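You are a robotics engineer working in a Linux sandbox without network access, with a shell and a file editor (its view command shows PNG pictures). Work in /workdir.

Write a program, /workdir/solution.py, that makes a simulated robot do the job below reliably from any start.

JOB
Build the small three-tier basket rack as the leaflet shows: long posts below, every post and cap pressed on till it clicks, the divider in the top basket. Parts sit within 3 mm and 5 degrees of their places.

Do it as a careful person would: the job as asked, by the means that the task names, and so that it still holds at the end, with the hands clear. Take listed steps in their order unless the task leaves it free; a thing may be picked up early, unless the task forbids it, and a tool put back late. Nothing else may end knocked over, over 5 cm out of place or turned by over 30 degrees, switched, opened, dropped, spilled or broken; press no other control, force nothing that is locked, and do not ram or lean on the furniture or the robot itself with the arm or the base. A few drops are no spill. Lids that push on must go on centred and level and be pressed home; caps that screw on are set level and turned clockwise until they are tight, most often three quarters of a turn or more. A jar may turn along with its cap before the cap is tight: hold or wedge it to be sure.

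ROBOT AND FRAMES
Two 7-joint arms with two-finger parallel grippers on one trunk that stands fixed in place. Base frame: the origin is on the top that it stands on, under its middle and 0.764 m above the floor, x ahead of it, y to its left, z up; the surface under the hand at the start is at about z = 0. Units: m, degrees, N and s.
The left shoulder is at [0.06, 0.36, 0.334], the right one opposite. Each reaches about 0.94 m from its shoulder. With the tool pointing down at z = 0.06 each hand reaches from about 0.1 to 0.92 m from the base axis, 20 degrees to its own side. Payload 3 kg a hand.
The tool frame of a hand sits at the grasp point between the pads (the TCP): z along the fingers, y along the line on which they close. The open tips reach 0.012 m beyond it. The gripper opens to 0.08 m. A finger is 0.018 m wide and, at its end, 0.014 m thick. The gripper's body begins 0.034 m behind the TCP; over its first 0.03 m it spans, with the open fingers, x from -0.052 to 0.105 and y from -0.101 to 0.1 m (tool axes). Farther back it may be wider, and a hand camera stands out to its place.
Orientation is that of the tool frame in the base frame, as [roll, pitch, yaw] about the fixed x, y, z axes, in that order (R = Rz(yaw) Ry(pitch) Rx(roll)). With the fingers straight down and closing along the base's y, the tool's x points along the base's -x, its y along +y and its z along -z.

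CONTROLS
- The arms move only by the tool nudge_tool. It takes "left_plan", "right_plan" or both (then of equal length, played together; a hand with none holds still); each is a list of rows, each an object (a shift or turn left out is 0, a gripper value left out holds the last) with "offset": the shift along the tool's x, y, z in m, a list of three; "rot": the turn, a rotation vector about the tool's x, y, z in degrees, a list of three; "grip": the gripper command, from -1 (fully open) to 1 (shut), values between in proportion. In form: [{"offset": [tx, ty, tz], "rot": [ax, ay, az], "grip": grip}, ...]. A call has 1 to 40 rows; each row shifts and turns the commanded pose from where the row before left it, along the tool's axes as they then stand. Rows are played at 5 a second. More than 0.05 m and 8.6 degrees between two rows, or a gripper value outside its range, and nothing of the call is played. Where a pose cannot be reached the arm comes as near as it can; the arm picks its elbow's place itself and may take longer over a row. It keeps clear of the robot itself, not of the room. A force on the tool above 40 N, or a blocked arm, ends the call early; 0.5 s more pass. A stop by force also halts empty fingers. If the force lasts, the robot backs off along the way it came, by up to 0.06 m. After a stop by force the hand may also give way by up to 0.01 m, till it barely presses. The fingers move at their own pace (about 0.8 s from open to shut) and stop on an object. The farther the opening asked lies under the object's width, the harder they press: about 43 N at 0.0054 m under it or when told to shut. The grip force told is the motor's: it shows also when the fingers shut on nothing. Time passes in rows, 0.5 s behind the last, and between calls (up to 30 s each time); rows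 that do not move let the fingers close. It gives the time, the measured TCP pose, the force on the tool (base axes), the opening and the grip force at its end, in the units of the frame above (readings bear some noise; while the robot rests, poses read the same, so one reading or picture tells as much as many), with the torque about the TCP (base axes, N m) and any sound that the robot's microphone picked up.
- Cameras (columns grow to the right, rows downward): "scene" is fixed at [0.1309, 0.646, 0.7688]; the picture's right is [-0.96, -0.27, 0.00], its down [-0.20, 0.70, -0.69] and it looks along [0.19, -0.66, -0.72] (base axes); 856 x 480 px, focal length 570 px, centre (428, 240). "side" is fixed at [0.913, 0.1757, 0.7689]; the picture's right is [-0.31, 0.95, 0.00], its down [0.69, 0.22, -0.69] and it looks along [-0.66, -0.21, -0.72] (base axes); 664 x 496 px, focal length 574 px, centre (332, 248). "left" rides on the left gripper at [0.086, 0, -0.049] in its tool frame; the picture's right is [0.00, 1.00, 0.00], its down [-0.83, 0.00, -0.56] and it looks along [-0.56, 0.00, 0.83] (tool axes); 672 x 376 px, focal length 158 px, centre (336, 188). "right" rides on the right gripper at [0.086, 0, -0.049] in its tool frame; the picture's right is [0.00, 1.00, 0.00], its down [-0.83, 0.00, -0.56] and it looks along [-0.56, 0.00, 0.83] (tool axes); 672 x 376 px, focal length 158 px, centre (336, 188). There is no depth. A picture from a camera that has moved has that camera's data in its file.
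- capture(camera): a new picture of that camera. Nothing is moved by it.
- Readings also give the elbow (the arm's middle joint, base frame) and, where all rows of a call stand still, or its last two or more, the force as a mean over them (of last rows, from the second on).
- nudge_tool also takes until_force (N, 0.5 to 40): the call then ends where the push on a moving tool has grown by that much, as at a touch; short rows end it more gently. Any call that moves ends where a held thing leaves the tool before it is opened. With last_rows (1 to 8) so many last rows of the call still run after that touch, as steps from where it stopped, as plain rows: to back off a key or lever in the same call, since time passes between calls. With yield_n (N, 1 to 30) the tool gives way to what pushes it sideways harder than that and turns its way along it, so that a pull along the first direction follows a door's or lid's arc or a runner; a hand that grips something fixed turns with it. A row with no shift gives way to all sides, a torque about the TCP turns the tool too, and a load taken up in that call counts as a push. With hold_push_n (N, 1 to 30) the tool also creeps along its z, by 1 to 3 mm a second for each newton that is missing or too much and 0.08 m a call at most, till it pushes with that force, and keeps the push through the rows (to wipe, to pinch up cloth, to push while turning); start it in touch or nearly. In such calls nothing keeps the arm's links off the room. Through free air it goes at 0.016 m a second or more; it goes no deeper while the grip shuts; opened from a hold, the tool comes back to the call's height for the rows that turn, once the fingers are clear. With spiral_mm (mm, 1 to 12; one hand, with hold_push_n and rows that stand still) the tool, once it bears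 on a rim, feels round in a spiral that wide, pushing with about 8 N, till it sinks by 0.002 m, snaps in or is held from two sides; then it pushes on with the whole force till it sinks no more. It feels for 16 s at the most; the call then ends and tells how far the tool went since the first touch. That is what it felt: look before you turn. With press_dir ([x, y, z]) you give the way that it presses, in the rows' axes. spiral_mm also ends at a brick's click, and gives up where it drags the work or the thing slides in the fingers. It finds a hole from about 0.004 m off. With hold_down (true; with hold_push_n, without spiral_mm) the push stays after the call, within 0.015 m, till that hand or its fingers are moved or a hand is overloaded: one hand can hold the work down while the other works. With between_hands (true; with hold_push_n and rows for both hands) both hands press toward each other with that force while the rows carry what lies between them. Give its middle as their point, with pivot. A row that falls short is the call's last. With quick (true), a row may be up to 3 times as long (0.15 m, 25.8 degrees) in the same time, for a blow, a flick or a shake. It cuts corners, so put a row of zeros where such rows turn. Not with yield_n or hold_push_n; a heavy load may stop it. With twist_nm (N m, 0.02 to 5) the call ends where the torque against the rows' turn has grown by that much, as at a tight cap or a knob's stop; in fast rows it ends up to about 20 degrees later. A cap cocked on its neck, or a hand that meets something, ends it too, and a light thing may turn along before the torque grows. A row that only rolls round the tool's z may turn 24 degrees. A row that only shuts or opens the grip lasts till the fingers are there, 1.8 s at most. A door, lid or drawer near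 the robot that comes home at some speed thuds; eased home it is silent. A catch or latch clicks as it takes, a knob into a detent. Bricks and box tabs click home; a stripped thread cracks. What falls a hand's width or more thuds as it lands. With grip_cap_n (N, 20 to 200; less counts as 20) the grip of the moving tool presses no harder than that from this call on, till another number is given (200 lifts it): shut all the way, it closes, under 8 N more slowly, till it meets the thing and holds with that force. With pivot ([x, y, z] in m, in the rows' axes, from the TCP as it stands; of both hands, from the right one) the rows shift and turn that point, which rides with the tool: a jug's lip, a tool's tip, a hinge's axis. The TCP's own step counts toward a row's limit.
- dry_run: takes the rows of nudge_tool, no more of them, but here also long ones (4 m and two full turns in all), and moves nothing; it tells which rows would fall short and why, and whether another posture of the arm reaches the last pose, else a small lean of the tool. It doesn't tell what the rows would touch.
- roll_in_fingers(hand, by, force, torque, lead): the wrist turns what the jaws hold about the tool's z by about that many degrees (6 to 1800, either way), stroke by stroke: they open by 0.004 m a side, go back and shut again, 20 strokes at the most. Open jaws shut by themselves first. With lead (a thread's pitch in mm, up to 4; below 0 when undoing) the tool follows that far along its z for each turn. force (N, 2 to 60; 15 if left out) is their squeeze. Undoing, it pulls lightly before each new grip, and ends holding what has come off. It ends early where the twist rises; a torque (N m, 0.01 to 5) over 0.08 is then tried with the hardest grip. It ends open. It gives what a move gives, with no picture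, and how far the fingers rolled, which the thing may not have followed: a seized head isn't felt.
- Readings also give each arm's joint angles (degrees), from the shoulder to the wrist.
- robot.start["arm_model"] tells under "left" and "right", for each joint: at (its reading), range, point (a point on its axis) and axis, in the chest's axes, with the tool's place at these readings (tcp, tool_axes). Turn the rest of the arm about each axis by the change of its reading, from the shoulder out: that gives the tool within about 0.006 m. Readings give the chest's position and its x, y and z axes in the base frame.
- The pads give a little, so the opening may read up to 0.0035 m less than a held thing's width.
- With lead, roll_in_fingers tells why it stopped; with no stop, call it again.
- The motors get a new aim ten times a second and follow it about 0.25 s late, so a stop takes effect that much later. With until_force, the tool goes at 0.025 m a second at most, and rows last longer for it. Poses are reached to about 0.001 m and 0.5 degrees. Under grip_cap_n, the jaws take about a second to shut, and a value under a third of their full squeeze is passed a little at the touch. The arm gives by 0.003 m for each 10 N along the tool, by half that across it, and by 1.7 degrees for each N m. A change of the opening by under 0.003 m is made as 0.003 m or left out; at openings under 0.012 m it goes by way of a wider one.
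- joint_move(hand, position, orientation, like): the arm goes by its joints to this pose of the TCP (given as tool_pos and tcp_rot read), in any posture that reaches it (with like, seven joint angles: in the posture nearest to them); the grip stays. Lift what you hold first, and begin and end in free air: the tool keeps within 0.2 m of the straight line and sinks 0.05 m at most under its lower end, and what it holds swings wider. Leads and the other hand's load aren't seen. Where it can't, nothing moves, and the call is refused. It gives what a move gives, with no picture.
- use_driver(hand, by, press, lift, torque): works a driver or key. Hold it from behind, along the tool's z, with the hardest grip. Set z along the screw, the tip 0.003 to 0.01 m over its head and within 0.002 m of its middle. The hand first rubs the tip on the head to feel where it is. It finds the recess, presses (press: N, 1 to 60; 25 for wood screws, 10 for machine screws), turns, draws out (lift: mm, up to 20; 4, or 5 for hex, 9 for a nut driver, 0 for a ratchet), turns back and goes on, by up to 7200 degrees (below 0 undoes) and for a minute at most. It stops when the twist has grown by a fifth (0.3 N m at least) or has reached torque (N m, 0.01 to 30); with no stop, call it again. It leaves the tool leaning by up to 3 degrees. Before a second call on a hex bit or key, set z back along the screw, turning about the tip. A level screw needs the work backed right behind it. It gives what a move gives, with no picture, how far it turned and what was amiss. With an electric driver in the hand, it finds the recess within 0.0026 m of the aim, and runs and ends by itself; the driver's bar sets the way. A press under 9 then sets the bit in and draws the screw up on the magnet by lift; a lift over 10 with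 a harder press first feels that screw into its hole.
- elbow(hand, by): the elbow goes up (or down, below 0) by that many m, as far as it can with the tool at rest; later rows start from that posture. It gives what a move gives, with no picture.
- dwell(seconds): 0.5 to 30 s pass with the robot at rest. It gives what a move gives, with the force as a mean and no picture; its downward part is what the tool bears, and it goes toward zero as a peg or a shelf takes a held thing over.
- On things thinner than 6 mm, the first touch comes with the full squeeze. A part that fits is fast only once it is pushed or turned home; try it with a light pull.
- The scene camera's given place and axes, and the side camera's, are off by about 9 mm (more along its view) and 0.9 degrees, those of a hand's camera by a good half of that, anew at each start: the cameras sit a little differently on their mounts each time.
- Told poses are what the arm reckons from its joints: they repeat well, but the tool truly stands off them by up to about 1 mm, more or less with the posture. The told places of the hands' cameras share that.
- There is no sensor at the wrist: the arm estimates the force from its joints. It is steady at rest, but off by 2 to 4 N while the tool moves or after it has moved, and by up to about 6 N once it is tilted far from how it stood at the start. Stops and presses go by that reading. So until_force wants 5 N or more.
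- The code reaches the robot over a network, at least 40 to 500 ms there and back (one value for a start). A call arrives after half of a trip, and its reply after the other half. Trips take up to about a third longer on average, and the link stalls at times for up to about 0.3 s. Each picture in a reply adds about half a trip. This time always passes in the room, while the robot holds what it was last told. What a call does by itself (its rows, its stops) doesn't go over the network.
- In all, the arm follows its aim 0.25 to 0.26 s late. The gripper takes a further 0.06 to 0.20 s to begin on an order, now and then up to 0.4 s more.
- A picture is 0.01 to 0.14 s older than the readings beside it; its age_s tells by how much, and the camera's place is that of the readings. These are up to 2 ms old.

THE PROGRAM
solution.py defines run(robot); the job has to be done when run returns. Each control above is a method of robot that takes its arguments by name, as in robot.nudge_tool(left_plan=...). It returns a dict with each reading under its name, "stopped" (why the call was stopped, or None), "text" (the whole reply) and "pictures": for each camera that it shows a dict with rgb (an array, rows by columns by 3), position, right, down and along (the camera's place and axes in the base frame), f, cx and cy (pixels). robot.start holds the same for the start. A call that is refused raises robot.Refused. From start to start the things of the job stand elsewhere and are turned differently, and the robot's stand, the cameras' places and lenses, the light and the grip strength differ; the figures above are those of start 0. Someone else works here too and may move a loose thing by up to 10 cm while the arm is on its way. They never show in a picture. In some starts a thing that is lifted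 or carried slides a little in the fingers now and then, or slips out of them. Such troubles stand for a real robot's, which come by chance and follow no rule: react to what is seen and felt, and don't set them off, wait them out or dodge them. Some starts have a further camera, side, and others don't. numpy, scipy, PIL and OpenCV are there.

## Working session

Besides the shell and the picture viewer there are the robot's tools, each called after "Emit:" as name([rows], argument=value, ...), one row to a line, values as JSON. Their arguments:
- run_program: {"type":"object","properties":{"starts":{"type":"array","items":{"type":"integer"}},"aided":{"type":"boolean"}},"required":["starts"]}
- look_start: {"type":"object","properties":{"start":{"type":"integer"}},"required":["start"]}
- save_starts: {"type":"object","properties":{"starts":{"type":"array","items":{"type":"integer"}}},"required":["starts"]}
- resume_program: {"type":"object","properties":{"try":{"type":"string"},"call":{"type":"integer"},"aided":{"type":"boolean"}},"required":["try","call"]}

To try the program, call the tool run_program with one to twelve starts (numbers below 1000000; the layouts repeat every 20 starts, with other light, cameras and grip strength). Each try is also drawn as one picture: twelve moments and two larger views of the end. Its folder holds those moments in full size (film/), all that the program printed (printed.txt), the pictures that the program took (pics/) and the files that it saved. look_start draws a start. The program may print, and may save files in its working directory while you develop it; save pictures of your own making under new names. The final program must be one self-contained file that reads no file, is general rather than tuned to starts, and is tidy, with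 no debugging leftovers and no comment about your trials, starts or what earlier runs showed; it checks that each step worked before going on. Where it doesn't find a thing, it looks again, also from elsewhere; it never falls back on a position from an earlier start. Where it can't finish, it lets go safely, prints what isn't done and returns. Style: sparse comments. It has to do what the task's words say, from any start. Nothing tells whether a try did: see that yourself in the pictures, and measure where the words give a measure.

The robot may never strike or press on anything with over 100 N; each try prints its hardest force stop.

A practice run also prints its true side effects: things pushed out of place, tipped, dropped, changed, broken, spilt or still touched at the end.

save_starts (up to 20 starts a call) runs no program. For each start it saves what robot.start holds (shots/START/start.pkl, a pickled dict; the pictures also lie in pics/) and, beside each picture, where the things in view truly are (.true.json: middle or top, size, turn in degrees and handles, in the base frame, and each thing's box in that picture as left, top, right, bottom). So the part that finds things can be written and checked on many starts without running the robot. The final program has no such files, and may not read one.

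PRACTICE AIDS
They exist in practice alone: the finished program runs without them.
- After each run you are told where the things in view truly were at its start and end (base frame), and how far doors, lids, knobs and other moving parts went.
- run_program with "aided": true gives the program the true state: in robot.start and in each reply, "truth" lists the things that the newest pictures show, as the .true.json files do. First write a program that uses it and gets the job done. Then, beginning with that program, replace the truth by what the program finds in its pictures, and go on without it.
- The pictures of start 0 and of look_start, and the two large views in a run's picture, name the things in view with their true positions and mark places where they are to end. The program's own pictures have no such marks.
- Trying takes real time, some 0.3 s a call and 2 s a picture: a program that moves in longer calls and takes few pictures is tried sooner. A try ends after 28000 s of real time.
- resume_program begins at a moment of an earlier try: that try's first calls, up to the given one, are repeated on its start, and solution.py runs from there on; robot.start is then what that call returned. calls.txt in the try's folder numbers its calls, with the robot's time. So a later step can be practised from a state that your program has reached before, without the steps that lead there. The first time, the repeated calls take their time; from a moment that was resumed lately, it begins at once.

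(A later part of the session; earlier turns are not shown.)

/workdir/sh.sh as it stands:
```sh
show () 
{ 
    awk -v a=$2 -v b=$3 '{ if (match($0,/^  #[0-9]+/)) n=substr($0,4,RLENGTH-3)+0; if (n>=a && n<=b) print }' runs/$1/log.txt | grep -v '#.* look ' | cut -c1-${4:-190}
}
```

Emit:
run_program(starts=[96,97,98,99,100,101,102,103,104,105,106,107])

```text
start 96: the program ran to its end; ended at 1901 s after 1113 calls; force stops 0; side effects: none; picture: runs/028_start96/film.png
truly, at the start (base frame, m): small footed basket middle [0.267, -0.032, 0.041], turned -90.0 degrees; small basket middle [0.371, 0.201, 0.032], turned -100.0 degrees; small basket middle [0.367, -0.277, 0.032], turned -90.0 degrees; basket divider middle [0.407, -0.092, 0.035], turned -90.0 degrees; long post middle [0.216, 0.133, 0.06], turned -90.0 degrees; long post middle [0.216, 0.183, 0.06], turned -90.0 degrees; long post middle [0.216, 0.233, 0.06], turned -90.0 degrees; long post middle [0.216, 0.283, 0.06], turned -90.0 degrees; short post middle [0.217, -0.197, 0.05], turned -90.0 degrees; short post middle [0.217, -0.247, 0.05], turned -90.0 degrees; short post middle [0.217, -0.297, 0.05], turned -90.0 degrees; short post middle [0.217, -0.347, 0.05], turned -90.0 degrees; post cap middle [0.459, -0.01, 0.02], turned -122.0 degrees; post cap middle [0.257, 0.13, 0.02], turned -82.0 degrees; post cap middle [0.434, 0.068, 0.02], turned -90.0 degrees; post cap middle [0.461, -0.2, 0.02], turned 176.0 degrees
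truly, at the end (base frame, m): small footed basket middle [0.225, -0.076, 0.041], turned -89.0 degrees; small basket middle [0.225, -0.075, 0.127], turned 92.0 degrees; small basket middle [0.225, -0.076, 0.198], turned 92.0 degrees; basket divider middle [0.226, -0.076, 0.204], turned -89.0 degrees; long post middle [0.278, 0.013, 0.111], turned -40.0 degrees; long post middle [0.283, -0.161, 0.111], turned -95.0 degrees; long post middle [0.168, 0.01, 0.111], turned -2.0 degrees; long post middle [0.173, -0.164, 0.111], turned 0.0 degrees; short post middle [0.168, 0.01, 0.192], turned -128.0 degrees; short post middle [0.278, 0.013, 0.192], turned -74.0 degrees; short post middle [0.283, -0.161, 0.192], turned -167.0 degrees; short post middle [0.173, -0.164, 0.192], turned -129.0 degrees; post cap middle [0.278, 0.013, 0.232], turned -41.0 degrees; post cap middle [0.168, 0.01, 0.232], turned 133.0 degrees; post cap middle [0.283, -0.161, 0.232], turned -61.0 degrees; post cap middle [0.173, -0.164, 0.232], turned 138.0 degrees
Looking again: left arm: stopped in row 4 (left hand): the held thing left the tool; the commanded pose is now the measured one.
Looking again: left arm: stopped in row 10 (left hand): the held thing left the tool; the commanded pose is now the measured one.
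The rack is built.
cpu 271 calls 1111

start 97: the program ran to its end; ended at 1572 s after 1005 calls; force stops 0; side effects: none; picture: runs/028_start97/film.png
truly, at the start (base frame, m): small footed basket middle [0.306, -0.069, 0.041], turned -91.0 degrees; small basket middle [0.409, 0.175, 0.032], turned -91.0 degrees; small basket middle [0.403, -0.315, 0.032], turned -91.0 degrees; basket divider middle [0.445, -0.131, 0.035], turned -91.0 degrees; long post middle [0.258, 0.096, 0.06], turned -91.0 degrees; long post middle [0.258, 0.146, 0.06], turned -91.0 degrees; long post middle [0.259, 0.196, 0.06], turned -91.0 degrees; long post middle [0.259, 0.246, 0.06], turned -91.0 degrees; short post middle [0.254, -0.234, 0.05], turned -91.0 degrees; short post middle [0.253, -0.284, 0.05], turned -91.0 degrees; short post middle [0.253, -0.334, 0.05], turned -91.0 degrees; short post middle [0.252, -0.384, 0.05], turned -91.0 degrees; post cap middle [0.508, -0.168, 0.02], turned -85.0 degrees; post cap middle [0.461, 0.032, 0.02], turned -167.0 degrees; post cap middle [0.473, -0.064, 0.02], turned -1.0 degrees; post cap middle [0.416, -0.014, 0.02], turned -124.0 degrees
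truly, at the end (base frame, m): small footed basket middle [0.306, -0.063, 0.041], turned -92.0 degrees; small basket middle [0.306, -0.063, 0.127], turned -92.0 degrees; small basket middle [0.306, -0.063, 0.198], turned -92.0 degrees; basket divider middle [0.308, -0.064, 0.204], turned 88.0 degrees; long post middle [0.364, 0.022, 0.111], turned -36.0 degrees; long post middle [0.254, 0.026, 0.111], turned 148.0 degrees; long post middle [0.358, -0.152, 0.111], turned -102.0 degrees; long post middle [0.248, -0.148, 0.111], turned 177.0 degrees; short post middle [0.358, -0.152, 0.192], turned -32.0 degrees; short post middle [0.364, 0.022, 0.192], turned -73.0 degrees; short post middle [0.254, 0.026, 0.192], turned -12.0 degrees; short post middle [0.248, -0.148, 0.192], turned 58.0 degrees; post cap middle [0.248, -0.148, 0.232], turned 93.0 degrees; post cap middle [0.358, -0.152, 0.232], turned 41.0 degrees; post cap middle [0.364, 0.022, 0.232], turned 7.0 degrees; post cap middle [0.254, 0.026, 0.232], turned -86.0 degrees
Looking again: the right hand met something.
Looking again: the basket has swung in the fingers.
Looking again: the basket is no longer where it was.
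The rack is built.
cpu 204 calls 999

start 98: the program ran to its end; ended at 1366 s after 872 calls; force stops 0; side effects: none; picture: runs/028_start98/film.png
truly, at the start (base frame, m): small footed basket middle [0.31, 0.07, 0.041], turned -90.0 degrees; small basket middle [0.41, 0.315, 0.032], turned -90.0 degrees; small basket middle [0.441, -0.181, 0.032], turned 28.0 degrees; basket divider middle [0.45, 0.01, 0.035], turned -90.0 degrees; long post middle [0.26, 0.235, 0.06], turned -90.0 degrees; long post middle [0.26, 0.285, 0.06], turned -90.0 degrees; long post middle [0.26, 0.335, 0.06], turned -90.0 degrees; long post middle [0.26, 0.385, 0.06], turned -90.0 degrees; short post middle [0.26, -0.095, 0.05], turned -90.0 degrees; short post middle [0.26, -0.145, 0.05], turned -90.0 degrees; short post middle [0.26, -0.195, 0.05], turned -90.0 degrees; short post middle [0.26, -0.245, 0.05], turned -90.0 degrees; post cap middle [0.415, 0.086, 0.02], turned -148.0 degrees; post cap middle [0.42, -0.026, 0.02], turned -130.0 degrees; post cap middle [0.442, 0.174, 0.02], turned 44.0 degrees; post cap middle [0.486, 0.086, 0.02], turned -19.0 degrees
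truly, at the end (base frame, m): small footed basket middle [0.25, 0.035, 0.041], turned -88.0 degrees; small basket middle [0.25, 0.034, 0.198], turned -89.0 degrees; small basket middle [0.25, 0.035, 0.127], turned -88.0 degrees; basket divider middle [0.251, 0.035, 0.204], turned -89.0 degrees; long post middle [0.302, 0.123, 0.111], turned -15.0 degrees; long post middle [0.307, -0.051, 0.111], turned -92.0 degrees; long post middle [0.192, 0.12, 0.111], turned -13.0 degrees; long post middle [0.197, -0.054, 0.111], turned -178.0 degrees; short post middle [0.192, 0.12, 0.192], turned -39.0 degrees; short post middle [0.197, -0.054, 0.192], turned -78.0 degrees; short post middle [0.307, -0.051, 0.192], turned -158.0 degrees; short post middle [0.302, 0.123, 0.192], turned -69.0 degrees; post cap middle [0.302, 0.123, 0.232], turned 103.0 degrees; post cap middle [0.197, -0.054, 0.232], turned 152.0 degrees; post cap middle [0.307, -0.051, 0.232], turned -144.0 degrees; post cap middle [0.192, 0.12, 0.232], turned 142.0 degrees
Looking again: the rack is no longer where it was.
The rack is built.
cpu 192 calls 870

start 99: the program ran to its end; ended at 1314 s after 890 calls; force stops 0; side effects: none; picture: runs/028_start99/film.png
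truly, at the start (base frame, m): small footed basket middle [0.31, 0.02, 0.041], turned -90.0 degrees; small basket middle [0.41, 0.265, 0.032], turned -90.0 degrees; small basket middle [0.41, -0.225, 0.032], turned -90.0 degrees; basket divider middle [0.45, -0.04, 0.035], turned -90.0 degrees; long post middle [0.26, 0.185, 0.06], turned -90.0 degrees; long post middle [0.26, 0.235, 0.06], turned -90.0 degrees; long post middle [0.26, 0.285, 0.06], turned -90.0 degrees; long post middle [0.26, 0.335, 0.06], turned -90.0 degrees; short post middle [0.26, -0.145, 0.05], turned -90.0 degrees; short post middle [0.26, -0.195, 0.05], turned -90.0 degrees; short post middle [0.26, -0.245, 0.05], turned -90.0 degrees; short post middle [0.26, -0.295, 0.05], turned -90.0 degrees; post cap middle [0.429, 0.021, 0.02], turned 71.0 degrees; post cap middle [0.302, 0.146, 0.02], turned 66.0 degrees; post cap middle [0.305, 0.237, 0.02], turned 92.0 degrees; post cap middle [0.412, -0.097, 0.02], turned -72.0 degrees
truly, at the end (base frame, m): small footed basket middle [0.25, -0.001, 0.041], turned -91.0 degrees; small basket middle [0.25, 0.0, 0.127], turned 89.0 degrees; small basket middle [0.25, -0.001, 0.198], turned 89.0 degrees; basket divider middle [0.251, -0.001, 0.204], turned -91.0 degrees; long post middle [0.306, 0.086, 0.111], turned -34.0 degrees; long post middle [0.304, -0.088, 0.111], turned -125.0 degrees; long post middle [0.196, 0.087, 0.111], turned 1.0 degrees; long post middle [0.194, -0.087, 0.111], turned 155.0 degrees; short post middle [0.196, 0.087, 0.192], turned -51.0 degrees; short post middle [0.304, -0.088, 0.192], turned -38.0 degrees; short post middle [0.306, 0.086, 0.192], turned -73.0 degrees; short post middle [0.194, -0.087, 0.192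], turned 39.0 degrees; post cap middle [0.304, -0.088, 0.232], turned 131.0 degrees; post cap middle [0.306, 0.086, 0.232], turned 65.0 degrees; post cap middle [0.196, 0.087, 0.232], turned 21.0 degrees; post cap middle [0.194, -0.087, 0.232], turned 58.0 degrees
Looking again: the rack is no longer where it was.
Looking again: the fingers met something at the long post.
The rack is built.
cpu 175 calls 885

start 100: the program ran to its end; ended at 1271 s after 852 calls; force stops 0; side effects: none; picture: runs/028_start100/film.png
truly, at the start (base frame, m): small footed basket middle [0.31, 0.02, 0.041], turned -90.0 degrees; small basket middle [0.41, 0.265, 0.032], turned -90.0 degrees; small basket middle [0.41, -0.225, 0.032], turned -90.0 degrees; basket divider middle [0.45, -0.04, 0.035], turned -90.0 degrees; long post middle [0.26, 0.185, 0.06], turned -90.0 degrees; long post middle [0.26, 0.235, 0.06], turned -90.0 degrees; long post middle [0.26, 0.285, 0.06], turned -90.0 degrees; long post middle [0.26, 0.335, 0.06], turned -90.0 degrees; short post middle [0.26, -0.145, 0.05], turned -90.0 degrees; short post middle [0.26, -0.195, 0.05], turned -90.0 degrees; short post middle [0.26, -0.245, 0.05], turned -90.0 degrees; short post middle [0.26, -0.295, 0.05], turned -90.0 degrees; post cap middle [0.43, -0.087, 0.02], turned 64.0 degrees; post cap middle [0.505, 0.167, 0.02], turned 63.0 degrees; post cap middle [0.479, 0.107, 0.02], turned -170.0 degrees; post cap middle [0.306, 0.217, 0.02], turned -78.0 degrees
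truly, at the end (base frame, m): small footed basket middle [0.312, 0.02, 0.041], turned -89.0 degrees; small basket middle [0.312, 0.021, 0.127], turned -89.0 degrees; small basket middle [0.313, 0.02, 0.198], turned -89.0 degrees; basket divider middle [0.315, 0.02, 0.204], turned 91.0 degrees; long post middle [0.368, -0.066, 0.111], turned -97.0 degrees; long post middle [0.366, 0.108, 0.111], turned -22.0 degrees; long post middle [0.256, 0.107, 0.111], turned 159.0 degrees; long post middle [0.258, -0.067, 0.111], turned -162.0 degrees; short post middle [0.256, 0.107, 0.192], turned 11.0 degrees; short post middle [0.366, 0.108, 0.192], turned -71.0 degrees; short post middle [0.368, -0.066, 0.192], turned -108.0 degrees; short post middle [0.258, -0.067, 0.192], turned 30.0 degrees; post cap middle [0.368, -0.066, 0.232], turned 124.0 degrees; post cap middle [0.256, 0.107, 0.232], turned -86.0 degrees; post cap middle [0.366, 0.108, 0.232], turned -61.0 degrees; post cap middle [0.258, -0.067, 0.232], turned -167.0 degrees
Looking again: the short post has slid down to its spigot.
The rack is built.
cpu 133 calls 851

start 101: the program ran to its end; ended at 1324 s after 856 calls; force stops 0; side effects: none; picture: runs/028_start101/film.png
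truly, at the start (base frame, m): small footed basket middle [0.307, -0.055, 0.041], turned -90.0 degrees; small basket middle [0.408, 0.19, 0.032], turned -90.0 degrees; small basket middle [0.399, -0.316, 0.032], turned -125.0 degrees; basket divider middle [0.446, -0.116, 0.035], turned -90.0 degrees; long post middle [0.258, 0.111, 0.06], turned -90.0 degrees; long post middle [0.258, 0.161, 0.06], turned -90.0 degrees; long post middle [0.259, 0.211, 0.06], turned -90.0 degrees; long post middle [0.259, 0.261, 0.06], turned -90.0 degrees; short post middle [0.256, -0.219, 0.05], turned -90.0 degrees; short post middle [0.255, -0.269, 0.05], turned -90.0 degrees; short post middle [0.255, -0.319, 0.05], turned -90.0 degrees; short post middle [0.254, -0.369, 0.05], turned -90.0 degrees; post cap middle [0.422, 0.045, 0.02], turned -90.0 degrees; post cap middle [0.467, 0.056, 0.02], turned 171.0 degrees; post cap middle [0.482, -0.066, 0.02], turned -48.0 degrees; post cap middle [0.511, 0.078, 0.02], turned -65.0 degrees
truly, at the end (base frame, m): small footed basket middle [0.309, -0.054, 0.041], turned -93.0 degrees; small basket middle [0.309, -0.054, 0.127], turned 87.0 degrees; small basket middle [0.309, -0.054, 0.198], turned -93.0 degrees; basket divider middle [0.31, -0.055, 0.204], turned 87.0 degrees; long post middle [0.369, 0.03, 0.111], turned -35.0 degrees; long post middle [0.259, 0.036, 0.111], turned 144.0 degrees; long post middle [0.36, -0.144, 0.111], turned -109.0 degrees; long post middle [0.25, -0.138, 0.111], turned -152.0 degrees; short post middle [0.25, -0.138, 0.192], turned -64.0 degrees; short post middle [0.369, 0.03, 0.192], turned -74.0 degrees; short post middle [0.36, -0.144, 0.192], turned -154.0 degrees; short post middle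 [0.259, 0.036, 0.192], turned 7.0 degrees; post cap middle [0.369, 0.03, 0.232], turned 47.0 degrees; post cap middle [0.36, -0.144, 0.232], turned 18.0 degrees; post cap middle [0.259, 0.036, 0.232], turned -71.0 degrees; post cap middle [0.25, -0.138, 0.232], turned 71.0 degrees
The rack is built.
cpu 139 calls 853

start 102: the program ran to its end; ended at 1271 s after 879 calls; force stops 0; side effects: none; picture: runs/028_start102/film.png
truly, at the start (base frame, m): small footed basket middle [0.302, 0.02, 0.041], turned -92.0 degrees; small basket middle [0.408, 0.262, 0.032], turned -92.0 degrees; small basket middle [0.436, -0.24, 0.032], turned 11.0 degrees; basket divider middle [0.44, -0.044, 0.035], turned -92.0 degrees; long post middle [0.256, 0.186, 0.06], turned -92.0 degrees; long post middle [0.258, 0.236, 0.06], turned -92.0 degrees; long post middle [0.259, 0.286, 0.06], turned -92.0 degrees; long post middle [0.26, 0.336, 0.06], turned -92.0 degrees; short post middle [0.247, -0.144, 0.05], turned -92.0 degrees; short post middle [0.246, -0.194, 0.05], turned -92.0 degrees; short post middle [0.244, -0.244, 0.05], turned -92.0 degrees; short post middle [0.243, -0.294, 0.05], turned -92.0 degrees; post cap middle [0.296, 0.181, 0.02], turned -32.0 degrees; post cap middle [0.41, -0.095, 0.02], turned 139.0 degrees; post cap middle [0.414, 0.038, 0.02], turned -11.0 degrees; post cap middle [0.471, -0.103, 0.02], turned -71.0 degrees
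truly, at the end (base frame, m): small footed basket middle [0.304, 0.017, 0.041], turned -92.0 degrees; small basket middle [0.304, 0.017, 0.127], turned 88.0 degrees; small basket middle [0.304, 0.017, 0.198], turned -92.0 degrees; basket divider middle [0.303, 0.017, 0.204], turned -92.0 degrees; long post middle [0.356, -0.072, 0.111], turned -101.0 degrees; long post middle [0.362, 0.102, 0.111], turned -28.0 degrees; long post middle [0.252, 0.106, 0.111], turned 168.0 degrees; long post middle [0.246, -0.068, 0.111], turned -172.0 degrees; short post middle [0.252, 0.106, 0.192], turned -74.0 degrees; short post middle [0.356, -0.072, 0.192], turned 136.0 degrees; short post middle [0.362, 0.102, 0.192], turned -74.0 degrees; short post middle [0.246, -0.068, 0.192], turned 36.0 degrees; post cap middle [0.356, -0.072, 0.232], turned -104.0 degrees; post cap middle [0.252, 0.106, 0.232], turned 166.0 degrees; post cap middle [0.246, -0.068, 0.232], turned -154.0 degrees; post cap middle [0.362, 0.102, 0.232], turned -163.0 degrees
The rack is built.
cpu 188 calls 878

start 103: the program ran to its end; ended at 1248 s after 861 calls; force stops 0; side effects: none; picture: runs/028_start103/film.png
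truly, at the start (base frame, m): small footed basket middle [0.31, 0.02, 0.041], turned -90.0 degrees; small basket middle [0.41, 0.265, 0.032], turned -90.0 degrees; small basket middle [0.41, -0.225, 0.032], turned -90.0 degrees; basket divider middle [0.45, -0.04, 0.035], turned -90.0 degrees; long post middle [0.26, 0.185, 0.06], turned -90.0 degrees; long post middle [0.26, 0.235, 0.06], turned -90.0 degrees; long post middle [0.26, 0.285, 0.06], turned -90.0 degrees; long post middle [0.26, 0.335, 0.06], turned -90.0 degrees; short post middle [0.26, -0.145, 0.05], turned -90.0 degrees; short post middle [0.26, -0.195, 0.05], turned -90.0 degrees; short post middle [0.26, -0.245, 0.05], turned -90.0 degrees; short post middle [0.26, -0.295, 0.05], turned -90.0 degrees; post cap middle [0.507, 0.124, 0.02], turned 12.0 degrees; post cap middle [0.423, -0.068, 0.02], turned 142.0 degrees; post cap middle [0.467, 0.091, 0.02], turned -14.0 degrees; post cap middle [0.468, 0.008, 0.02], turned -126.0 degrees
truly, at the end (base frame, m): small footed basket middle [0.308, 0.02, 0.041], turned -91.0 degrees; small basket middle [0.307, 0.02, 0.127], turned 89.0 degrees; small basket middle [0.308, 0.02, 0.198], turned 90.0 degrees; basket divider middle [0.309, 0.02, 0.204], turned 90.0 degrees; long post middle [0.362, -0.068, 0.111], turned -102.0 degrees; long post middle [0.364, 0.106, 0.111], turned -21.0 degrees; long post middle [0.254, 0.107, 0.111], turned 157.0 degrees; long post middle [0.252, -0.067, 0.111], turned -171.0 degrees; short post middle [0.254, 0.107, 0.192], turned -51.0 degrees; short post middle [0.362, -0.068, 0.192], turned -151.0 degrees; short post middle [0.364, 0.106, 0.192], turned -71.0 degrees; short post middle [0.252, -0.067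, 0.192], turned 29.0 degrees; post cap middle [0.252, -0.067, 0.232], turned -168.0 degrees; post cap middle [0.364, 0.106, 0.232], turned 143.0 degrees; post cap middle [0.362, -0.068, 0.232], turned 15.0 degrees; post cap middle [0.254, 0.107, 0.232], turned -107.0 degrees
Looking again: the left hand met something.
The rack is built.
cpu 154 calls 860

start 104: the program ran to its end; ended at 1382 s after 854 calls; force stops 0; side effects: none; picture: runs/028_start104/film.png
truly, at the start (base frame, m): small footed basket middle [0.31, 0.02, 0.041], turned -90.0 degrees; small basket middle [0.436, 0.28, 0.032], turned -95.0 degrees; small basket middle [0.41, -0.225, 0.032], turned -90.0 degrees; basket divider middle [0.45, -0.04, 0.035], turned -90.0 degrees; long post middle [0.26, 0.185, 0.06], turned -90.0 degrees; long post middle [0.26, 0.235, 0.06], turned -90.0 degrees; long post middle [0.26, 0.285, 0.06], turned -90.0 degrees; long post middle [0.26, 0.335, 0.06], turned -90.0 degrees; short post middle [0.26, -0.145, 0.05], turned -90.0 degrees; short post middle [0.26, -0.195, 0.05], turned -90.0 degrees; short post middle [0.26, -0.245, 0.05], turned -90.0 degrees; short post middle [0.26, -0.295, 0.05], turned -90.0 degrees; post cap middle [0.405, 0.005, 0.02], turned -78.0 degrees; post cap middle [0.51, 0.0, 0.02], turned -149.0 degrees; post cap middle [0.497, 0.141, 0.02], turned -22.0 degrees; post cap middle [0.43, 0.041, 0.02], turned 108.0 degrees
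truly, at the end (base frame, m): small footed basket middle [0.309, 0.018, 0.041], turned -90.0 degrees; small basket middle [0.309, 0.018, 0.127], turned 90.0 degrees; small basket middle [0.309, 0.018, 0.198], turned 90.0 degrees; basket divider middle [0.31, 0.017, 0.204], turned 90.0 degrees; long post middle [0.364, -0.07, 0.111], turned -102.0 degrees; long post middle [0.364, 0.104, 0.111], turned -28.0 degrees; long post middle [0.254, 0.105, 0.111], turned 151.0 degrees; long post middle [0.253, -0.069, 0.111], turned -162.0 degrees; short post middle [0.254, 0.105, 0.192], turned 13.0 degrees; short post middle [0.364, -0.07, 0.192], turned 140.0 degrees; short post middle [0.364, 0.104, 0.192], turned -79.0 degrees; short post middle [0.253, -0.069, 0.192], turned 29.0 degrees; post cap middle [0.254, 0.105, 0.232], turned -108.0 degrees; post cap middle [0.253, -0.069, 0.232], turned 38.0 degrees; post cap middle [0.364, 0.104, 0.232], turned 78.0 degrees; post cap middle [0.364, -0.07, 0.232], turned 33.0 degrees
Looking again: the cap is no longer where it was.
The rack is built.
cpu 155 calls 853

start 105: the program ran to its end; ended at 1947 s after 1133 calls; force stops 0; side effects: none; picture: runs/028_start105/film.png
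truly, at the start (base frame, m): small footed basket middle [0.31, 0.02, 0.041], turned -90.0 degrees; small basket middle [0.419, 0.281, 0.032], turned 95.0 degrees; small basket middle [0.41, -0.225, 0.032], turned -90.0 degrees; basket divider middle [0.45, -0.04, 0.035], turned -90.0 degrees; long post middle [0.26, 0.185, 0.06], turned -90.0 degrees; long post middle [0.26, 0.235, 0.06], turned -90.0 degrees; long post middle [0.26, 0.285, 0.06], turned -90.0 degrees; long post middle [0.26, 0.335, 0.06], turned -90.0 degrees; short post middle [0.26, -0.145, 0.05], turned -90.0 degrees; short post middle [0.26, -0.195, 0.05], turned -90.0 degrees; short post middle [0.26, -0.245, 0.05], turned -90.0 degrees; short post middle [0.26, -0.295, 0.05], turned -90.0 degrees; post cap middle [0.311, 0.235, 0.02], turned 39.0 degrees; post cap middle [0.441, -0.067, 0.02], turned 63.0 degrees; post cap middle [0.471, 0.021, 0.02], turned 8.0 degrees; post cap middle [0.425, 0.016, 0.02], turned 135.0 degrees
truly, at the end (base frame, m): small footed basket middle [0.31, 0.019, 0.041], turned -90.0 degrees; small basket middle [0.419, 0.281, 0.032], turned 95.0 degrees; small basket middle [0.41, -0.225, 0.032], turned -90.0 degrees; basket divider middle [0.45, -0.04, 0.035], turned -90.0 degrees; long post middle [0.364, -0.068, 0.112], turned -101.0 degrees; long post middle [0.365, 0.106, 0.112], turned -20.0 degrees; long post middle [0.068, 0.221, 0.008], turned 166.0 degrees; long post middle [0.255, 0.107, 0.112], turned 169.0 degrees; short post middle [0.26, -0.145, 0.05], turned -90.0 degrees; short post middle [0.26, -0.195, 0.05], turned -90.0 degrees; short post middle [0.26, -0.245, 0.05], turned -90.0 degrees; short post middle [0.26, -0.295, 0.05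], turned -90.0 degrees; post cap middle [0.311, 0.235, 0.02], turned 39.0 degrees; post cap middle [0.319, 0.301, 0.02], turned -174.0 degrees; post cap middle [0.48, 0.121, 0.02], turned -22.0 degrees; post cap middle [0.461, 0.082, 0.02], turned 6.0 degrees
Looking again: right arm: stopped in row 5 (right hand): the held thing left the tool; the commanded pose is now the measured one.
Looking again: no long post is within reach.
Looking again: no long post is within reach.
Looking again: no long post is within reach.
Looking again: no long post is within reach.
Looking again: no long post is within reach.
Looking again: no long post is within reach.
Looking again: no long post is within reach.
Looking again: no long post is within reach.
Looking again: no long post is within reach.
Looking again: no long post is within reach.
Not done: long post (1), basket (1), short post (4), basket (1), cap (4), divider (1).
cpu 380 calls 1131

start 106: the program ran to its end; ended at 2229 s after 1510 calls; force stops 0; side effects: none; picture: runs/028_start106/film.png
truly, at the start (base frame, m): small footed basket middle [0.31, 0.02, 0.041], turned -90.0 degrees; small basket middle [0.41, 0.265, 0.032], turned -90.0 degrees; small basket middle [0.41, -0.225, 0.032], turned -90.0 degrees; basket divider middle [0.45, -0.04, 0.035], turned -90.0 degrees; long post middle [0.26, 0.185, 0.06], turned -90.0 degrees; long post middle [0.26, 0.235, 0.06], turned -90.0 degrees; long post middle [0.26, 0.285, 0.06], turned -90.0 degrees; long post middle [0.26, 0.335, 0.06], turned -90.0 degrees; short post middle [0.26, -0.145, 0.05], turned -90.0 degrees; short post middle [0.26, -0.195, 0.05], turned -90.0 degrees; short post middle [0.26, -0.245, 0.05], turned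 -90.0 degrees; short post middle [0.26, -0.295, 0.05], turned -90.0 degrees; post cap middle [0.407, 0.025, 0.02], turned 58.0 degrees; post cap middle [0.476, -0.073, 0.02], turned -106.0 degrees; post cap middle [0.513, 0.177, 0.02], turned -164.0 degrees; post cap middle [0.494, 0.03, 0.02], turned 109.0 degrees
truly, at the end (base frame, m): small footed basket middle [0.229, 0.053, 0.041], turned -68.0 degrees; small basket middle [0.229, 0.053, 0.127], turned 113.0 degrees; small basket middle [0.23, 0.053, 0.198], turned 112.0 degrees; basket divider middle [0.231, 0.053, 0.204], turned -68.0 degrees; long post middle [0.314, -0.006, 0.111], turned -77.0 degrees; long post middle [0.247, 0.154, 0.111], turned 3.0 degrees; long post middle [0.145, 0.112, 0.111], turned -175.0 degrees; long post middle [0.212, -0.048, 0.111], turned -146.0 degrees; short post middle [0.145, 0.112, 0.192], turned 167.0 degrees; short post middle [0.212, -0.048, 0.192], turned -67.0 degrees; short post middle [0.314, -0.006, 0.192], turned -147.0 degrees; short post middle [0.247, 0.154, 0.192], turned -148.0 degrees; post cap middle [0.247, 0.154, 0.232], turned -19.0 degrees; post cap middle [0.212, -0.048, 0.232], turned -95.0 degrees; post cap middle [0.145, 0.112, 0.232], turned -41.0 degrees; post cap middle [0.314, -0.006, 0.232], turned 143.0 degrees
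Looking again: the rack is no longer where it was.
Looking again: the rack is no longer where it was.
Looking again: the fingers did not shut on the basket as they should.
Looking again: the short post is no longer where it was.
Looking again: the short post meets nothing to go onto.
Looking again: the basket does not sit in its place.
Looking again: the rack is no longer where it was.
Looking again: the rack is no longer where it was.
Looking again: the rack is no longer where it was.
Looking again: the left hand met something.
Looking again: the left hand met something.
The rack is built.
cpu 343 calls 1509

start 107: the program ran to its end; ended at 1635 s after 1013 calls; force stops 0; side effects: none; picture: runs/028_start107/film.png
truly, at the start (base frame, m): small footed basket middle [0.306, -0.061, 0.041], turned -90.0 degrees; small basket middle [0.404, 0.184, 0.032], turned -90.0 degrees; small basket middle [0.408, -0.305, 0.032], turned -90.0 degrees; basket divider middle [0.446, -0.12, 0.035], turned -90.0 degrees; long post middle [0.254, 0.103, 0.06], turned -90.0 degrees; long post middle [0.254, 0.153, 0.06], turned -90.0 degrees; long post middle [0.253, 0.203, 0.06], turned -90.0 degrees; long post middle [0.253, 0.253, 0.06], turned -90.0 degrees; short post middle [0.257, -0.227, 0.05], turned -90.0 degrees; short post middle [0.258, -0.277, 0.05], turned -90.0 degrees; short post middle [0.258, -0.327, 0.05], turned -90.0 degrees; short post middle [0.258, -0.377, 0.05], turned -90.0 degrees; post cap middle [0.433, 0.023, 0.02], turned 144.0 degrees; post cap middle [0.296, -0.232, 0.02], turned 119.0 degrees; post cap middle [0.401, -0.078, 0.02], turned 133.0 degrees; post cap middle [0.45, -0.147, 0.02], turned -135.0 degrees
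truly, at the end (base frame, m): small footed basket middle [0.308, -0.061, 0.041], turned -92.0 degrees; small basket middle [0.308, -0.061, 0.127], turned 88.0 degrees; small basket middle [0.308, -0.061, 0.198], turned 88.0 degrees; basket divider middle [0.307, -0.061, 0.204], turned -92.0 degrees; long post middle [0.366, 0.024, 0.111], turned -31.0 degrees; long post middle [0.256, 0.028, 0.111], turned 158.0 degrees; long post middle [0.36, -0.15, 0.111], turned -102.0 degrees; long post middle [0.25, -0.146, 0.111], turned -81.0 degrees; short post middle [0.25, -0.146, 0.192], turned 99.0 degrees; short post middle [0.366, 0.024, 0.192], turned -72.0 degrees; short post middle [0.36, -0.15, 0.192], turned -152.0 degrees; short post middle [0.256, 0.028, 0.192], turned 46.0 degrees; post cap middle [0.366, 0.024, 0.232], turned 126.0 degrees; post cap middle [0.256, 0.028, 0.232], turned 123.0 degrees; post cap middle [0.36, -0.15, 0.232], turned 142.0 degrees; post cap middle [0.25, -0.146, 0.232], turned 31.0 degrees
Looking again: left arm: stopped in row 5 (left hand): the held thing left the tool; the commanded pose is now the measured one.
The rack is built.
cpu 253 calls 1007
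```

```bash
cd /workdir; python3 lg.py 028 106 97 | cut -c1-330
```

```text
== 028_start106
upd missing [] 
#100 take cap R c1.7 put_down s 
#123 take cap L c2.4 put_down s 
#153 take long post R c2.1 s s s ok 
#199 take long post R c2.2 s s s ok 
#228 take long post R c2.7 s s s ok 
#259 take long post R c3.2 s s s ok 
#292 press_pair *snap *snap 
#324 press_pair *snap *snap 
#350 take basket R c2.8 s[-1.6, -0.3, 1.3, -0.1, 1.3, 0.2] 
#369 TROUBLE in mount: the rack is no longer where it was s[6.3, 1.0, -1.7, -1.7, 1.5, -1.7] s[-3.2, -0.6, 2.5, 1.8, -0.8, 1.3] s[-2.1, -0.3, -0.0, -1.9, -0.5, 0.0]  lies [('basket', [322, -32, 239], 10)] s 
#384 TROUBLE in mount: the rack is no longer where it was s[2.6, 0.6, -0.5, 0.0, 0.2, -0.3] s s[0.2, -2.7, -0.3, -2.1, 0.8, -1.0]  lies [('basket', [321, -112, 240], 10)] put_down s[1.9, 1.9, 0.2, 1.4, -0.0, 1.1] 
#431 take basket R c2.5 
#441 TROUBLE in take: the fingers did not shut on the basket as they should upd missing []  lies [('basket', [370, 223, 33], 0)] 
#460 take basket R c3.1 s s s  adopt basket apart 0.8 [ 0.1 -0.6 -0.   0.3  0.1] ok 
#509 take cap L c3.3 put_down s 
#537 take short post L c2.2 s s *snap ok 
#575 take short post L c2.6 s s s *snap ok 
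#613 take short post L c3.2 s s s *snap ok 
#651 take short post L c6.0 
#657 TROUBLE in take: the short post is no longer where it was upd missing []  lies [('short post', [276, -189, 17], 90)] 
#674 shift short post [224.1  74.  190.8] right cost 0.3 yaw 118   lies [('short post', [275, -191, 17], 90)] 
#709 take short post L c2.7 s[-0.4, -0.1, 1.6, 0.0, -4.3, -0.1] 
#725 hand_over  s[0.7, 0.1, -1.4, -0.0, 5.1, 0.0] put_down s 
#758 take short post L c4.5 s s s 
#794 TROUBLE in mount: the short post meets nothing to go onto s[2.6, 0.1, -2.8, -0.2, 1.6, -0.1] s[-2.4, -0.5, 2.7, 0.6, -1.1, 0.2] s  lies [('short post', [311, 115, 248], 20)] put_down s 
#839 take short post R c4.7 s[3.2, -0.1, -2.0, -0.0, 1.3, -0.0] s s *snap ok 
#890 take basket L c4.6 s s s[0.2, 0.5, -2.3, -0.2, -1.0, 0.7] 
#948 TROUBLE in mount: the basket does not sit in its place  adopt basket apart 10.0 [-8.2 -0.2 -0.1 10.  -1.8] upd missing []  lies [('basket', [213, 58, 198], 5)] 
#1028 take basket R c-1.8 s 
#1041 TROUBLE in mount: the rack is no longer where it was s s s  lies [('basket', [322, -4, 282], 10)] put_down s 
#1083 take basket R c3.1 s 
#1097 TROUBLE in mount: the rack is no longer where it was s s s[-1.7, -0.6, -1.4, 1.1, 1.1, 1.3]  lies [('basket', [363, 8, 283], 11)] s 
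#1113 TROUBLE in mount: the rack is no longer where it was s s s  lies [('basket', [364, 9, 283], 11)] put_down s[0.1, 0.1, 2.0, -0.0, -0.8, -0.7] 
#1154 take basket L c3.1 s s[0.2, 0.1, -2.2, -1.7, 0.6, 1.0] s[0.1, -0.2, 2.6, 1.9, 0.0, -0.9] s s s s  adopt basket apart 0.9 [ 0.3 -0.6  0.1  0.4  0.3] ok 
#1240 take cap L c3.7 s s *snap ok 
#1268 take cap L c4.0 s[0.2, 0.2, -1.8, -0.0, -0.1, -0.0] 
#1286 TROUBLE in mount: the left hand met something s[-0.6, -0.0, 5.4, 0.0, 0.4, 0.0] s[0.4, -0.1, -3.9, 0.0, -0.3, 0.0] s  lies [('cap', [314, -46, 295], 10)] s[0.3, -0.0, -2.3, 0.0, -0.2, 0.0] 
#1309 TROUBLE in mount: the left hand met something s[-0.3, -0.0, 2.4, 0.0, 0.2, 0.0] s s[-0.3, 0.0, 2.6, -0.0, 0.3, -0.0]  lies [('cap', [314, -46, 294], 10)] put_down s[0.3, 0.0, -2.5, -0.0, -0.3, -0.0] 
#1347 take cap L c3.9 s s *snap ok 
#1379 take cap L c4.2 s s *snap ok 
#1412 take cap L c5.7 s s *snap ok 
#1456 take divider L c3.4 s s  adopt divider apart 2.2 [1.3 0.8 1.5 0.6 0.2] ok
end ['  #1509 t2229 ']
== 028_start97
upd missing []  lies [('cap', [507, -167, 21], 0)] 
#94 take cap R c1.0 put_down s 
#112 take cap L c1.4 put_down s 
#142 take long post R c2.2 s s ok 
#179 take long post R c2.3 s s s ok 
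#200 take long post R c2.9 s s s ok 
#226 take long post R c4.2 s s s ok 
#255 press_pair *snap *snap 
#283 press_pair *snap *snap 
#315 take basket R c3.0 s s[2.2, -1.3, 7.3, -5.6, 30.5, 2.1] 
#338 TROUBLE in mount: the right hand met something s[-3.6, 0.1, 3.1, 6.5, -9.2, -2.5] s[-0.9, 1.6, -0.2, -1.9, -1.9, -0.7] s[1.8, 3.2, -5.1, 0.6, -17.2, -2.1]  lies [('basket', [370, -155, 238], 11), ('cap', [507, -168, 21], 0)] s[-2.0, -3.7, 2.1, -1.9, 9.7, 2.4] s[2.1, 1.2, -4.1, 1.4, -9.6, -2.0] 
#374 TROUBLE in mount: the basket has swung in the fingers s[-2.2, -1.7, 2.5, 1.0, 10.4, 2.4] s s  lies [('basket', [318, -123, 237], 16), ('cap', [507, -167, 21], 0)] put_down s  lies [('cap', [506, -167, 21], 0)] 
#424 take basket R c2.9 
#427 TROUBLE in take: the basket is no longer where it was upd missing []  lies [('cap', [506, -166, 21], 0), ('basket', [347, 185, 33], 0)] 
#448 take basket R c2.3 s s s  adopt basket apart 1.7 [0.4 0.6 0.5 0.2 0.5] ok 
#494 take cap L c1.1 put_down s 
#522 take cap R c2.4 put_down s 
#550 take cap R c2.5 put_down s 
#573 take cap R c6.5 put_down s 
#597 take short post L c2.5 s s s s s *snap ok 
#668 take short post L c2.8 s s s *snap ok 
#706 take short post L c3.0 s s s *snap ok 
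#741 take short post L c2.9 s s s s *snap ok 
#786 take basket L c5.4 s s  adopt basket apart 0.8 [-0.  -0.1 -0.3  0.2 -0.1] ok 
#825 take cap L c3.2 s s *snap ok 
#854 take cap L c3.4 s s *snap ok 
#886 take cap L c3.5 s s *snap ok 
#922 take cap L c3.8 s s *snap ok 
#953 take divider L c4.0 s s  adopt divider apart 2.5 [ 1.8 -0.4  1.6 -0.5 -0. ] ok
end ['  #999 t1572 l']
```

View /workdir/runs/028_start105/film.png

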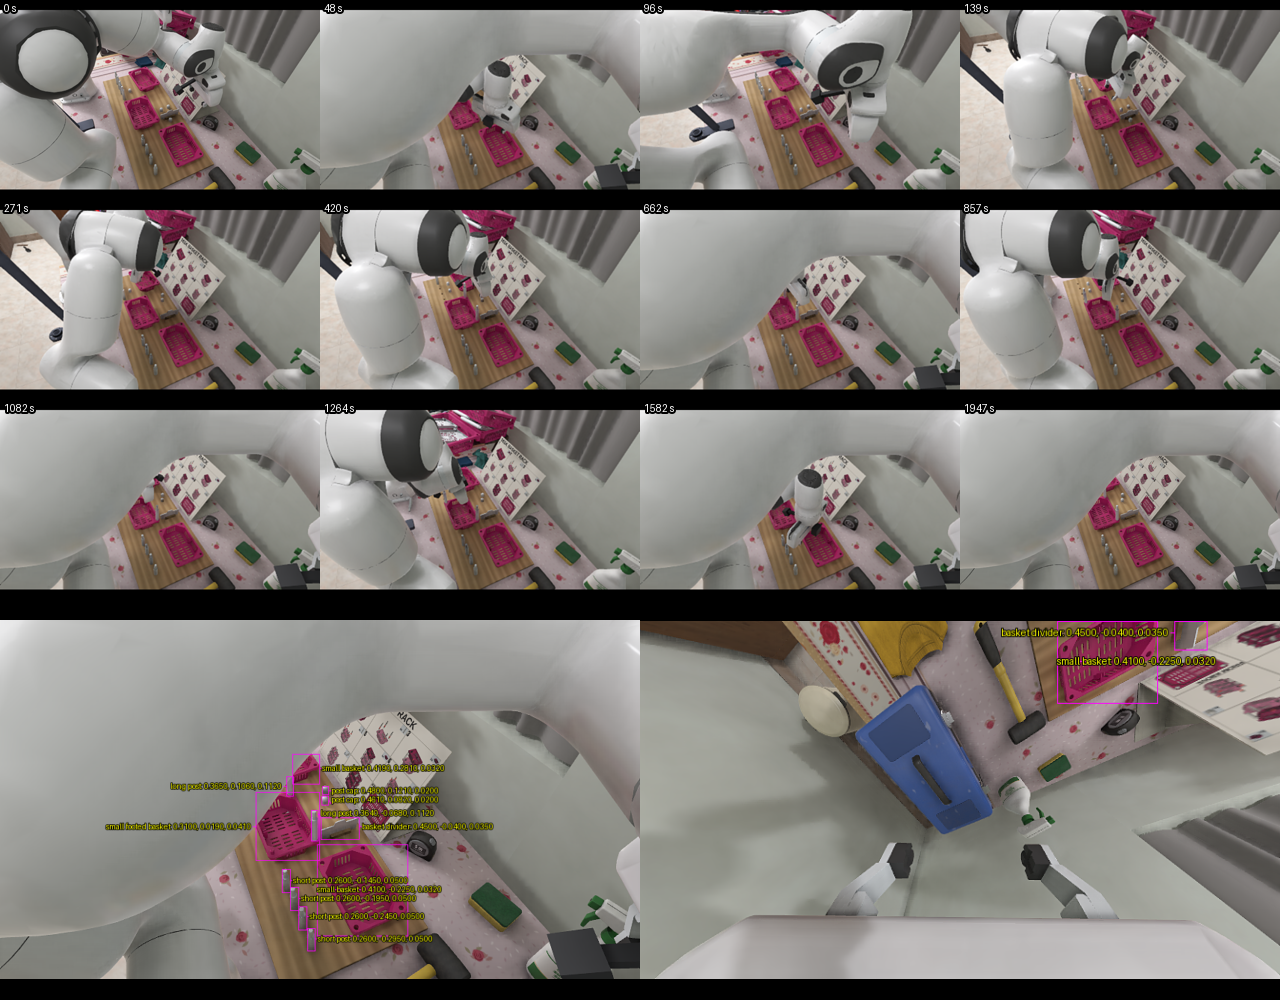

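```bash
cd /workdir && . ./sh.sh; grep -h -B4 "left the tool" runs/028_start{105,96,107}/log.txt | grep -v "TROUBLE\|sight\|look" | cut -c1-150; echo; show 028_start106 350 400 150
```

```text
  #219 t356 r1 [261.4 284.4  82.7] F[-0.3  0.   2.2] w14.8   
  #220 t358 r3 [261.8 284.  112.7] F[ 1.9  1.4 -1.3] w14.8   
mount 
  #221 t359 r4 [261.4 284.3 199.9] F[-0.1  1.1 -0.1] w14.8   
  #222 t361 r8 [259.7 228.6 215. ] F[ 0.4  2.1 -1.6] w0.0   heard: thud | stopped in row 5 (right hand): the held thing left the tool; the commanded p
--
  #477 t815 l12 [ 216.3 -247.1   62.7] F[-0.4 -0.9  2.1] w31.7 u9  head pan, tilt: [-1.8, 63.7]
  #478 t816 l1 [ 216.4 -247.1   62.7] F[-0.5 -1.1  2.3] w14.6   head pan, tilt: [-1.8, 63.7]
  #479 t817 l3 [ 216.4 -247.7   93.3] F[ 1.8  0.2 -1. ] w14.6   head pan, tilt: [-1.8, 63.7]
mount 
  #480 t819 l4 [ 216.4 -247.2  179.6] F[-0.5 -0.7 -1.7] w0.0   head pan, tilt: [-1.8, 63.7] | heard: thud | stopped in row 4 (left hand): the held thi
--
  #716 t1198 l1 [422.1 200.   24.1] F[-0.2  0.2  0.6] w17.8   head pan, tilt: [-1.8, 63.7]
  #717 t1199 l3 [422.1 199.9  54.2] F[ 1.  -0.3 -0.5] w17.8   head pan, tilt: [-1.8, 63.7]
mount 
  #718 t1201 l6 [422.  200.2 215.2] F[-0.2 -0.8 -1. ] w17.8   head pan, tilt: [-1.8, 63.7]
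  #719 t1204 l10 [374.7  40.8 238.6] F[1.1 2.4 0.7] w0.0  [ 35  -9  10 144   2  45 -66] head pan, tilt: [-1.8, 63.7] | heard: thud | stopped in row 10
--
  #674 t1133 l12 [ 258.3 -376.6   62. ] F[ 1.6 -0.8 -0.5] w31.9 u9  
  #675 t1135 l1 [ 258.5 -376.7   62.3] F[ 1.6 -0.9 -0.3] w14.9   
  #676 t1136 l3 [ 257.9 -376.9   93.1] F[ 0.3  0.1 -1.6] w14.9   
mount 
  #677 t1138 l8 [ 258.1 -376.6  239.8] F[ 2.8  0.4 -0.2] w0.0   heard: thud | stopped in row 5 (left hand): the held thing left the tool; the commande

  #350 t504 r3 [254.7 -66.4 198.3] F[-1.2  1.6 -1.1] w0.0   
  rack [308.7  21.2  60.2] 90.1 lean 0.1 share 0.79 views 1
take basket [410.2 265.   31.9] right cost 2.8 yaw -90 pitch -0 lean 0 open 38
  #352 t505 l2 [364.7 106.7 198.4] F[-1.   1.8 -2.5] w0.0   
  #353 t508 l11 [382.  378.5 356.6] F[0.1 0.6 0.2] w0.0  [ -1 -43  -2 153  -2  69 -43] 
  #354 t511 l10 [397.7 621.2 499.2] F[-0.8  0.5 -0.2] w0.0  [-25 -24 -10 118  -4  85  -4] 
  #355 t512 ljoint_move [397.8 621.3 499.5] F[-1.8  1.7 -0.2] w0.0  [ -3 -27 -27 118 -12  87   3] 
  #356 t515 r11 [288.4  60.9 178.8] F[1.5 0.3 0. ] w38.0  [ 49   4  12 138   0  42 -74] 
  #357 t518 r10 [320.3 175.1 160.5] F[-0.4  1.5 -0.5] w38.0  [  48   24   18  113  -17   51 -126] 
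  #358 t520 r10 [351.9 289.4 142.6] F[0.8 0.  0.1] w38.0  [  48   42   24   90  -34   51 -182] 
  #359 t521 r3 [351.4 289.6  80.3] F[-0.5  0.5 -0.9] w38.0   
  #361 t522 r1 [351.8 290.4  72.9] F[-0.3 -0.7  0.9] w38.0   
  #362 t523 r1 [352.1 288.8  71.7] F[1.4 0.5 0.7] w38.0   
  #363 t525 r9 [352.4 288.7  39. ] F[ 0.8 -0.3 -1.3] w38.0 u9  
  #364 t526 r1 [351.7 289.7  38.1] F[ 1.4 -0.4 -1.1] w38.0   
  #365 t527 r1 [351.8 289.7  38.2] F[ 1.3 -0.4 -1.1] w3.0   
  #366 t528 r3 [351.7 290.   68.6] F[ 0.5  0.5 -2.4] w3.0   
mount 
  #367 t530 r6 [351.2 289.6 226.5] F[ 0.7  1.1 -1.1] w3.0   
  #368 t534 r13 [319.8 153.3 238.9] F[ 0.2  2.2 -0.1] w3.0  [  48   16   17  110  -10   65 -106] 
  #369 t536 r12 [290.4  28.2 249.4] F[-1.   0.2  0.4] w3.0  [ 44  -7  13 139  13  55 -42] 
  sight hold change [-1.6 -0.3  1.3 -0.1  1.3  0.2]
  rack [308.6  20.8  60. ] 88.5 lean 0.0 share 0.02 views 1
TROUBLE in mount: the rack is no longer where it was
back_off 
  #371 t539 r4 [290.1  28.3 288.9] F[ 0.8  0.3 -2.2] w3.0   
survey 
  #372 t541 r10 [303.5  28.3 273.7] F[0.9 1.  0.9] w3.0  [ 40 -13  17 142  11  48  22] 
  #373 t544 r9 [315.4  28.4 259. ] F[-0.5  1.1 -1.3] w3.0  [ 32  -9  24 140   5  49  83] 
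  #374 t545 rjoint_move [315.4  28.5 259.1] F[-0.3 -0.5 -0.1] w3.0  [ 38  -9  18 140   4  49  84] 
  #375 t546 r2 [315.4  28.5 259.1] F[-0.3 -0.4 -0.2] w3.0   
  sight hold change [ 6.3  1.  -1.7 -1.7  1.5 -1.7]
  #377 t549 r9 [315.1  28.2 259.3] F[-0.2  1.2 -0.9] w3.0  [ 42  -9  14 140   3  49  25] 
  #378 t551 r9 [315.2  28.1 259.4] F[ 0.1 -0.4 -1.5] w3.0  [ 46  -9  10 140   2  49 -35] 
  sight hold change [-3.2 -0.6  2.5  1.8 -0.8  1.3]
  #380 t554 r9 [315.1  28.5 259.3] F[ 0.4  0.4 -2. ] w3.0  [ 54  -9   2 140   0  48 -93] 
  #381 t555 rjoint_move [315.2  28.5 259.4] F[ 0.6  0.  -1.6] w3.0  [ 44  -9  13 140   3  48 -95] 
  #382 t558 r9 [315.4  28.6 259. ] F[ 1.3  0.7 -2.3] w3.0  [  48   -9    9  140    2   48 -155] 
  sight hold change [-2.1 -0.3 -0.  -1.9 -0.5  0. ]
update 
  rack [309.1  19.2  60.1] 89.7 lean 0.0 share 0.05 views 3
  rack [233.5 -44.5  60. ] 136.2 lean 0.1 share 0.64 views 3
  rack [233.5 -44.5  60. ] -43.8 lean 0.1 share 0.64 views 3
  note lies [('basket', [322, -32, 239], 10)]
mount 
  #384 t564 r12 [215.7 -52.3 221.7] F[ 0.7  0.9 -1. ] w3.0  [ 44 -22  18 157  13  54 -84] 
  sight hold change [-1.2 -0.2  0.2  0.2 -0.1  0.2]
  rack [232.3 -45.4  59.9] 137.3 lean 0.1 share 0.08 views 1
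TROUBLE in mount: the rack is no longer where it was
back_off 
  #386 t566 r4 [215.3 -52.6 262.2] F[ 1.   1.  -1.2] w3.0   
survey 
  #387 t569 r12 [265.6 -52.  260.1] F[ 1.   0.7 -1.5] w3.0  [ 27 -30  28 156  23  51 -15] 
  #388 t570 rjoint_move [265.7 -52.  260. ] F[ 1.1  1.4 -2.7] w3.0  [ 43 -27  12 157  13  49  -8] 
  #389 t573 r12 [314.7 -53.1 259.5] F[-0.3  0.3 -1.7] w3.0  [ 23 -23  28 152  14  49  70] 
  #390 t574 rjoint_move [314.5 -53.1 259.8] F[-1.   1.4 -0.9] w3.0  [ 39 -21  12 152   6  48  76] 
  #391 t576 r2 [315.3 -52.5 259.2] F[-0.7  2.2 -1.2] w3.0   
  sight hold change [ 2.6  0.6 -0.5  0.   0.2 -0.3]
  #393 t579 r9 [314.9 -52.6 259.7] F[ 1.2 -0.4 -0.7] w3.0  [ 47 -20   4 152   2  48  20] 
  #394 t581 r9 [314.5 -52.6 259.7] F[-0.1  2.4 -1.1] w3.0  [ 55 -20  -4 152  -2  48 -38] 
  #395 t582 rjoint_move [314.7 -52.7 259.9] F[-0.8  1.2 -1.5] w3.0  [ 39 -21  12 152   5  48 -43] 
  #396 t583 r2 [314.7 -52.7 259.7] F[-0.8  1.7 -1.9] w3.0   
  sight hold change [-1.3  0.7 -0.6  1.9 -0.5  0.2]
  #398 t586 r9 [314.9 -52.6 259.6] F[ 1.3 -0.2 -2.7] w3.0  [  48  -20    2  152    1   48 -100] 
  #399 t587 rjoint_move [315.3 -52.8 259.5] F[ 1.7  0.3 -0.3] w3.0  [  39  -20   11  152    5   49 -104] 
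  #400 t590 r9 [314.  -52.3 259.4] F[ 0.8 -0.5 -1.6] w3.0  [  49  -20    2  152    1   48 -160] 
```

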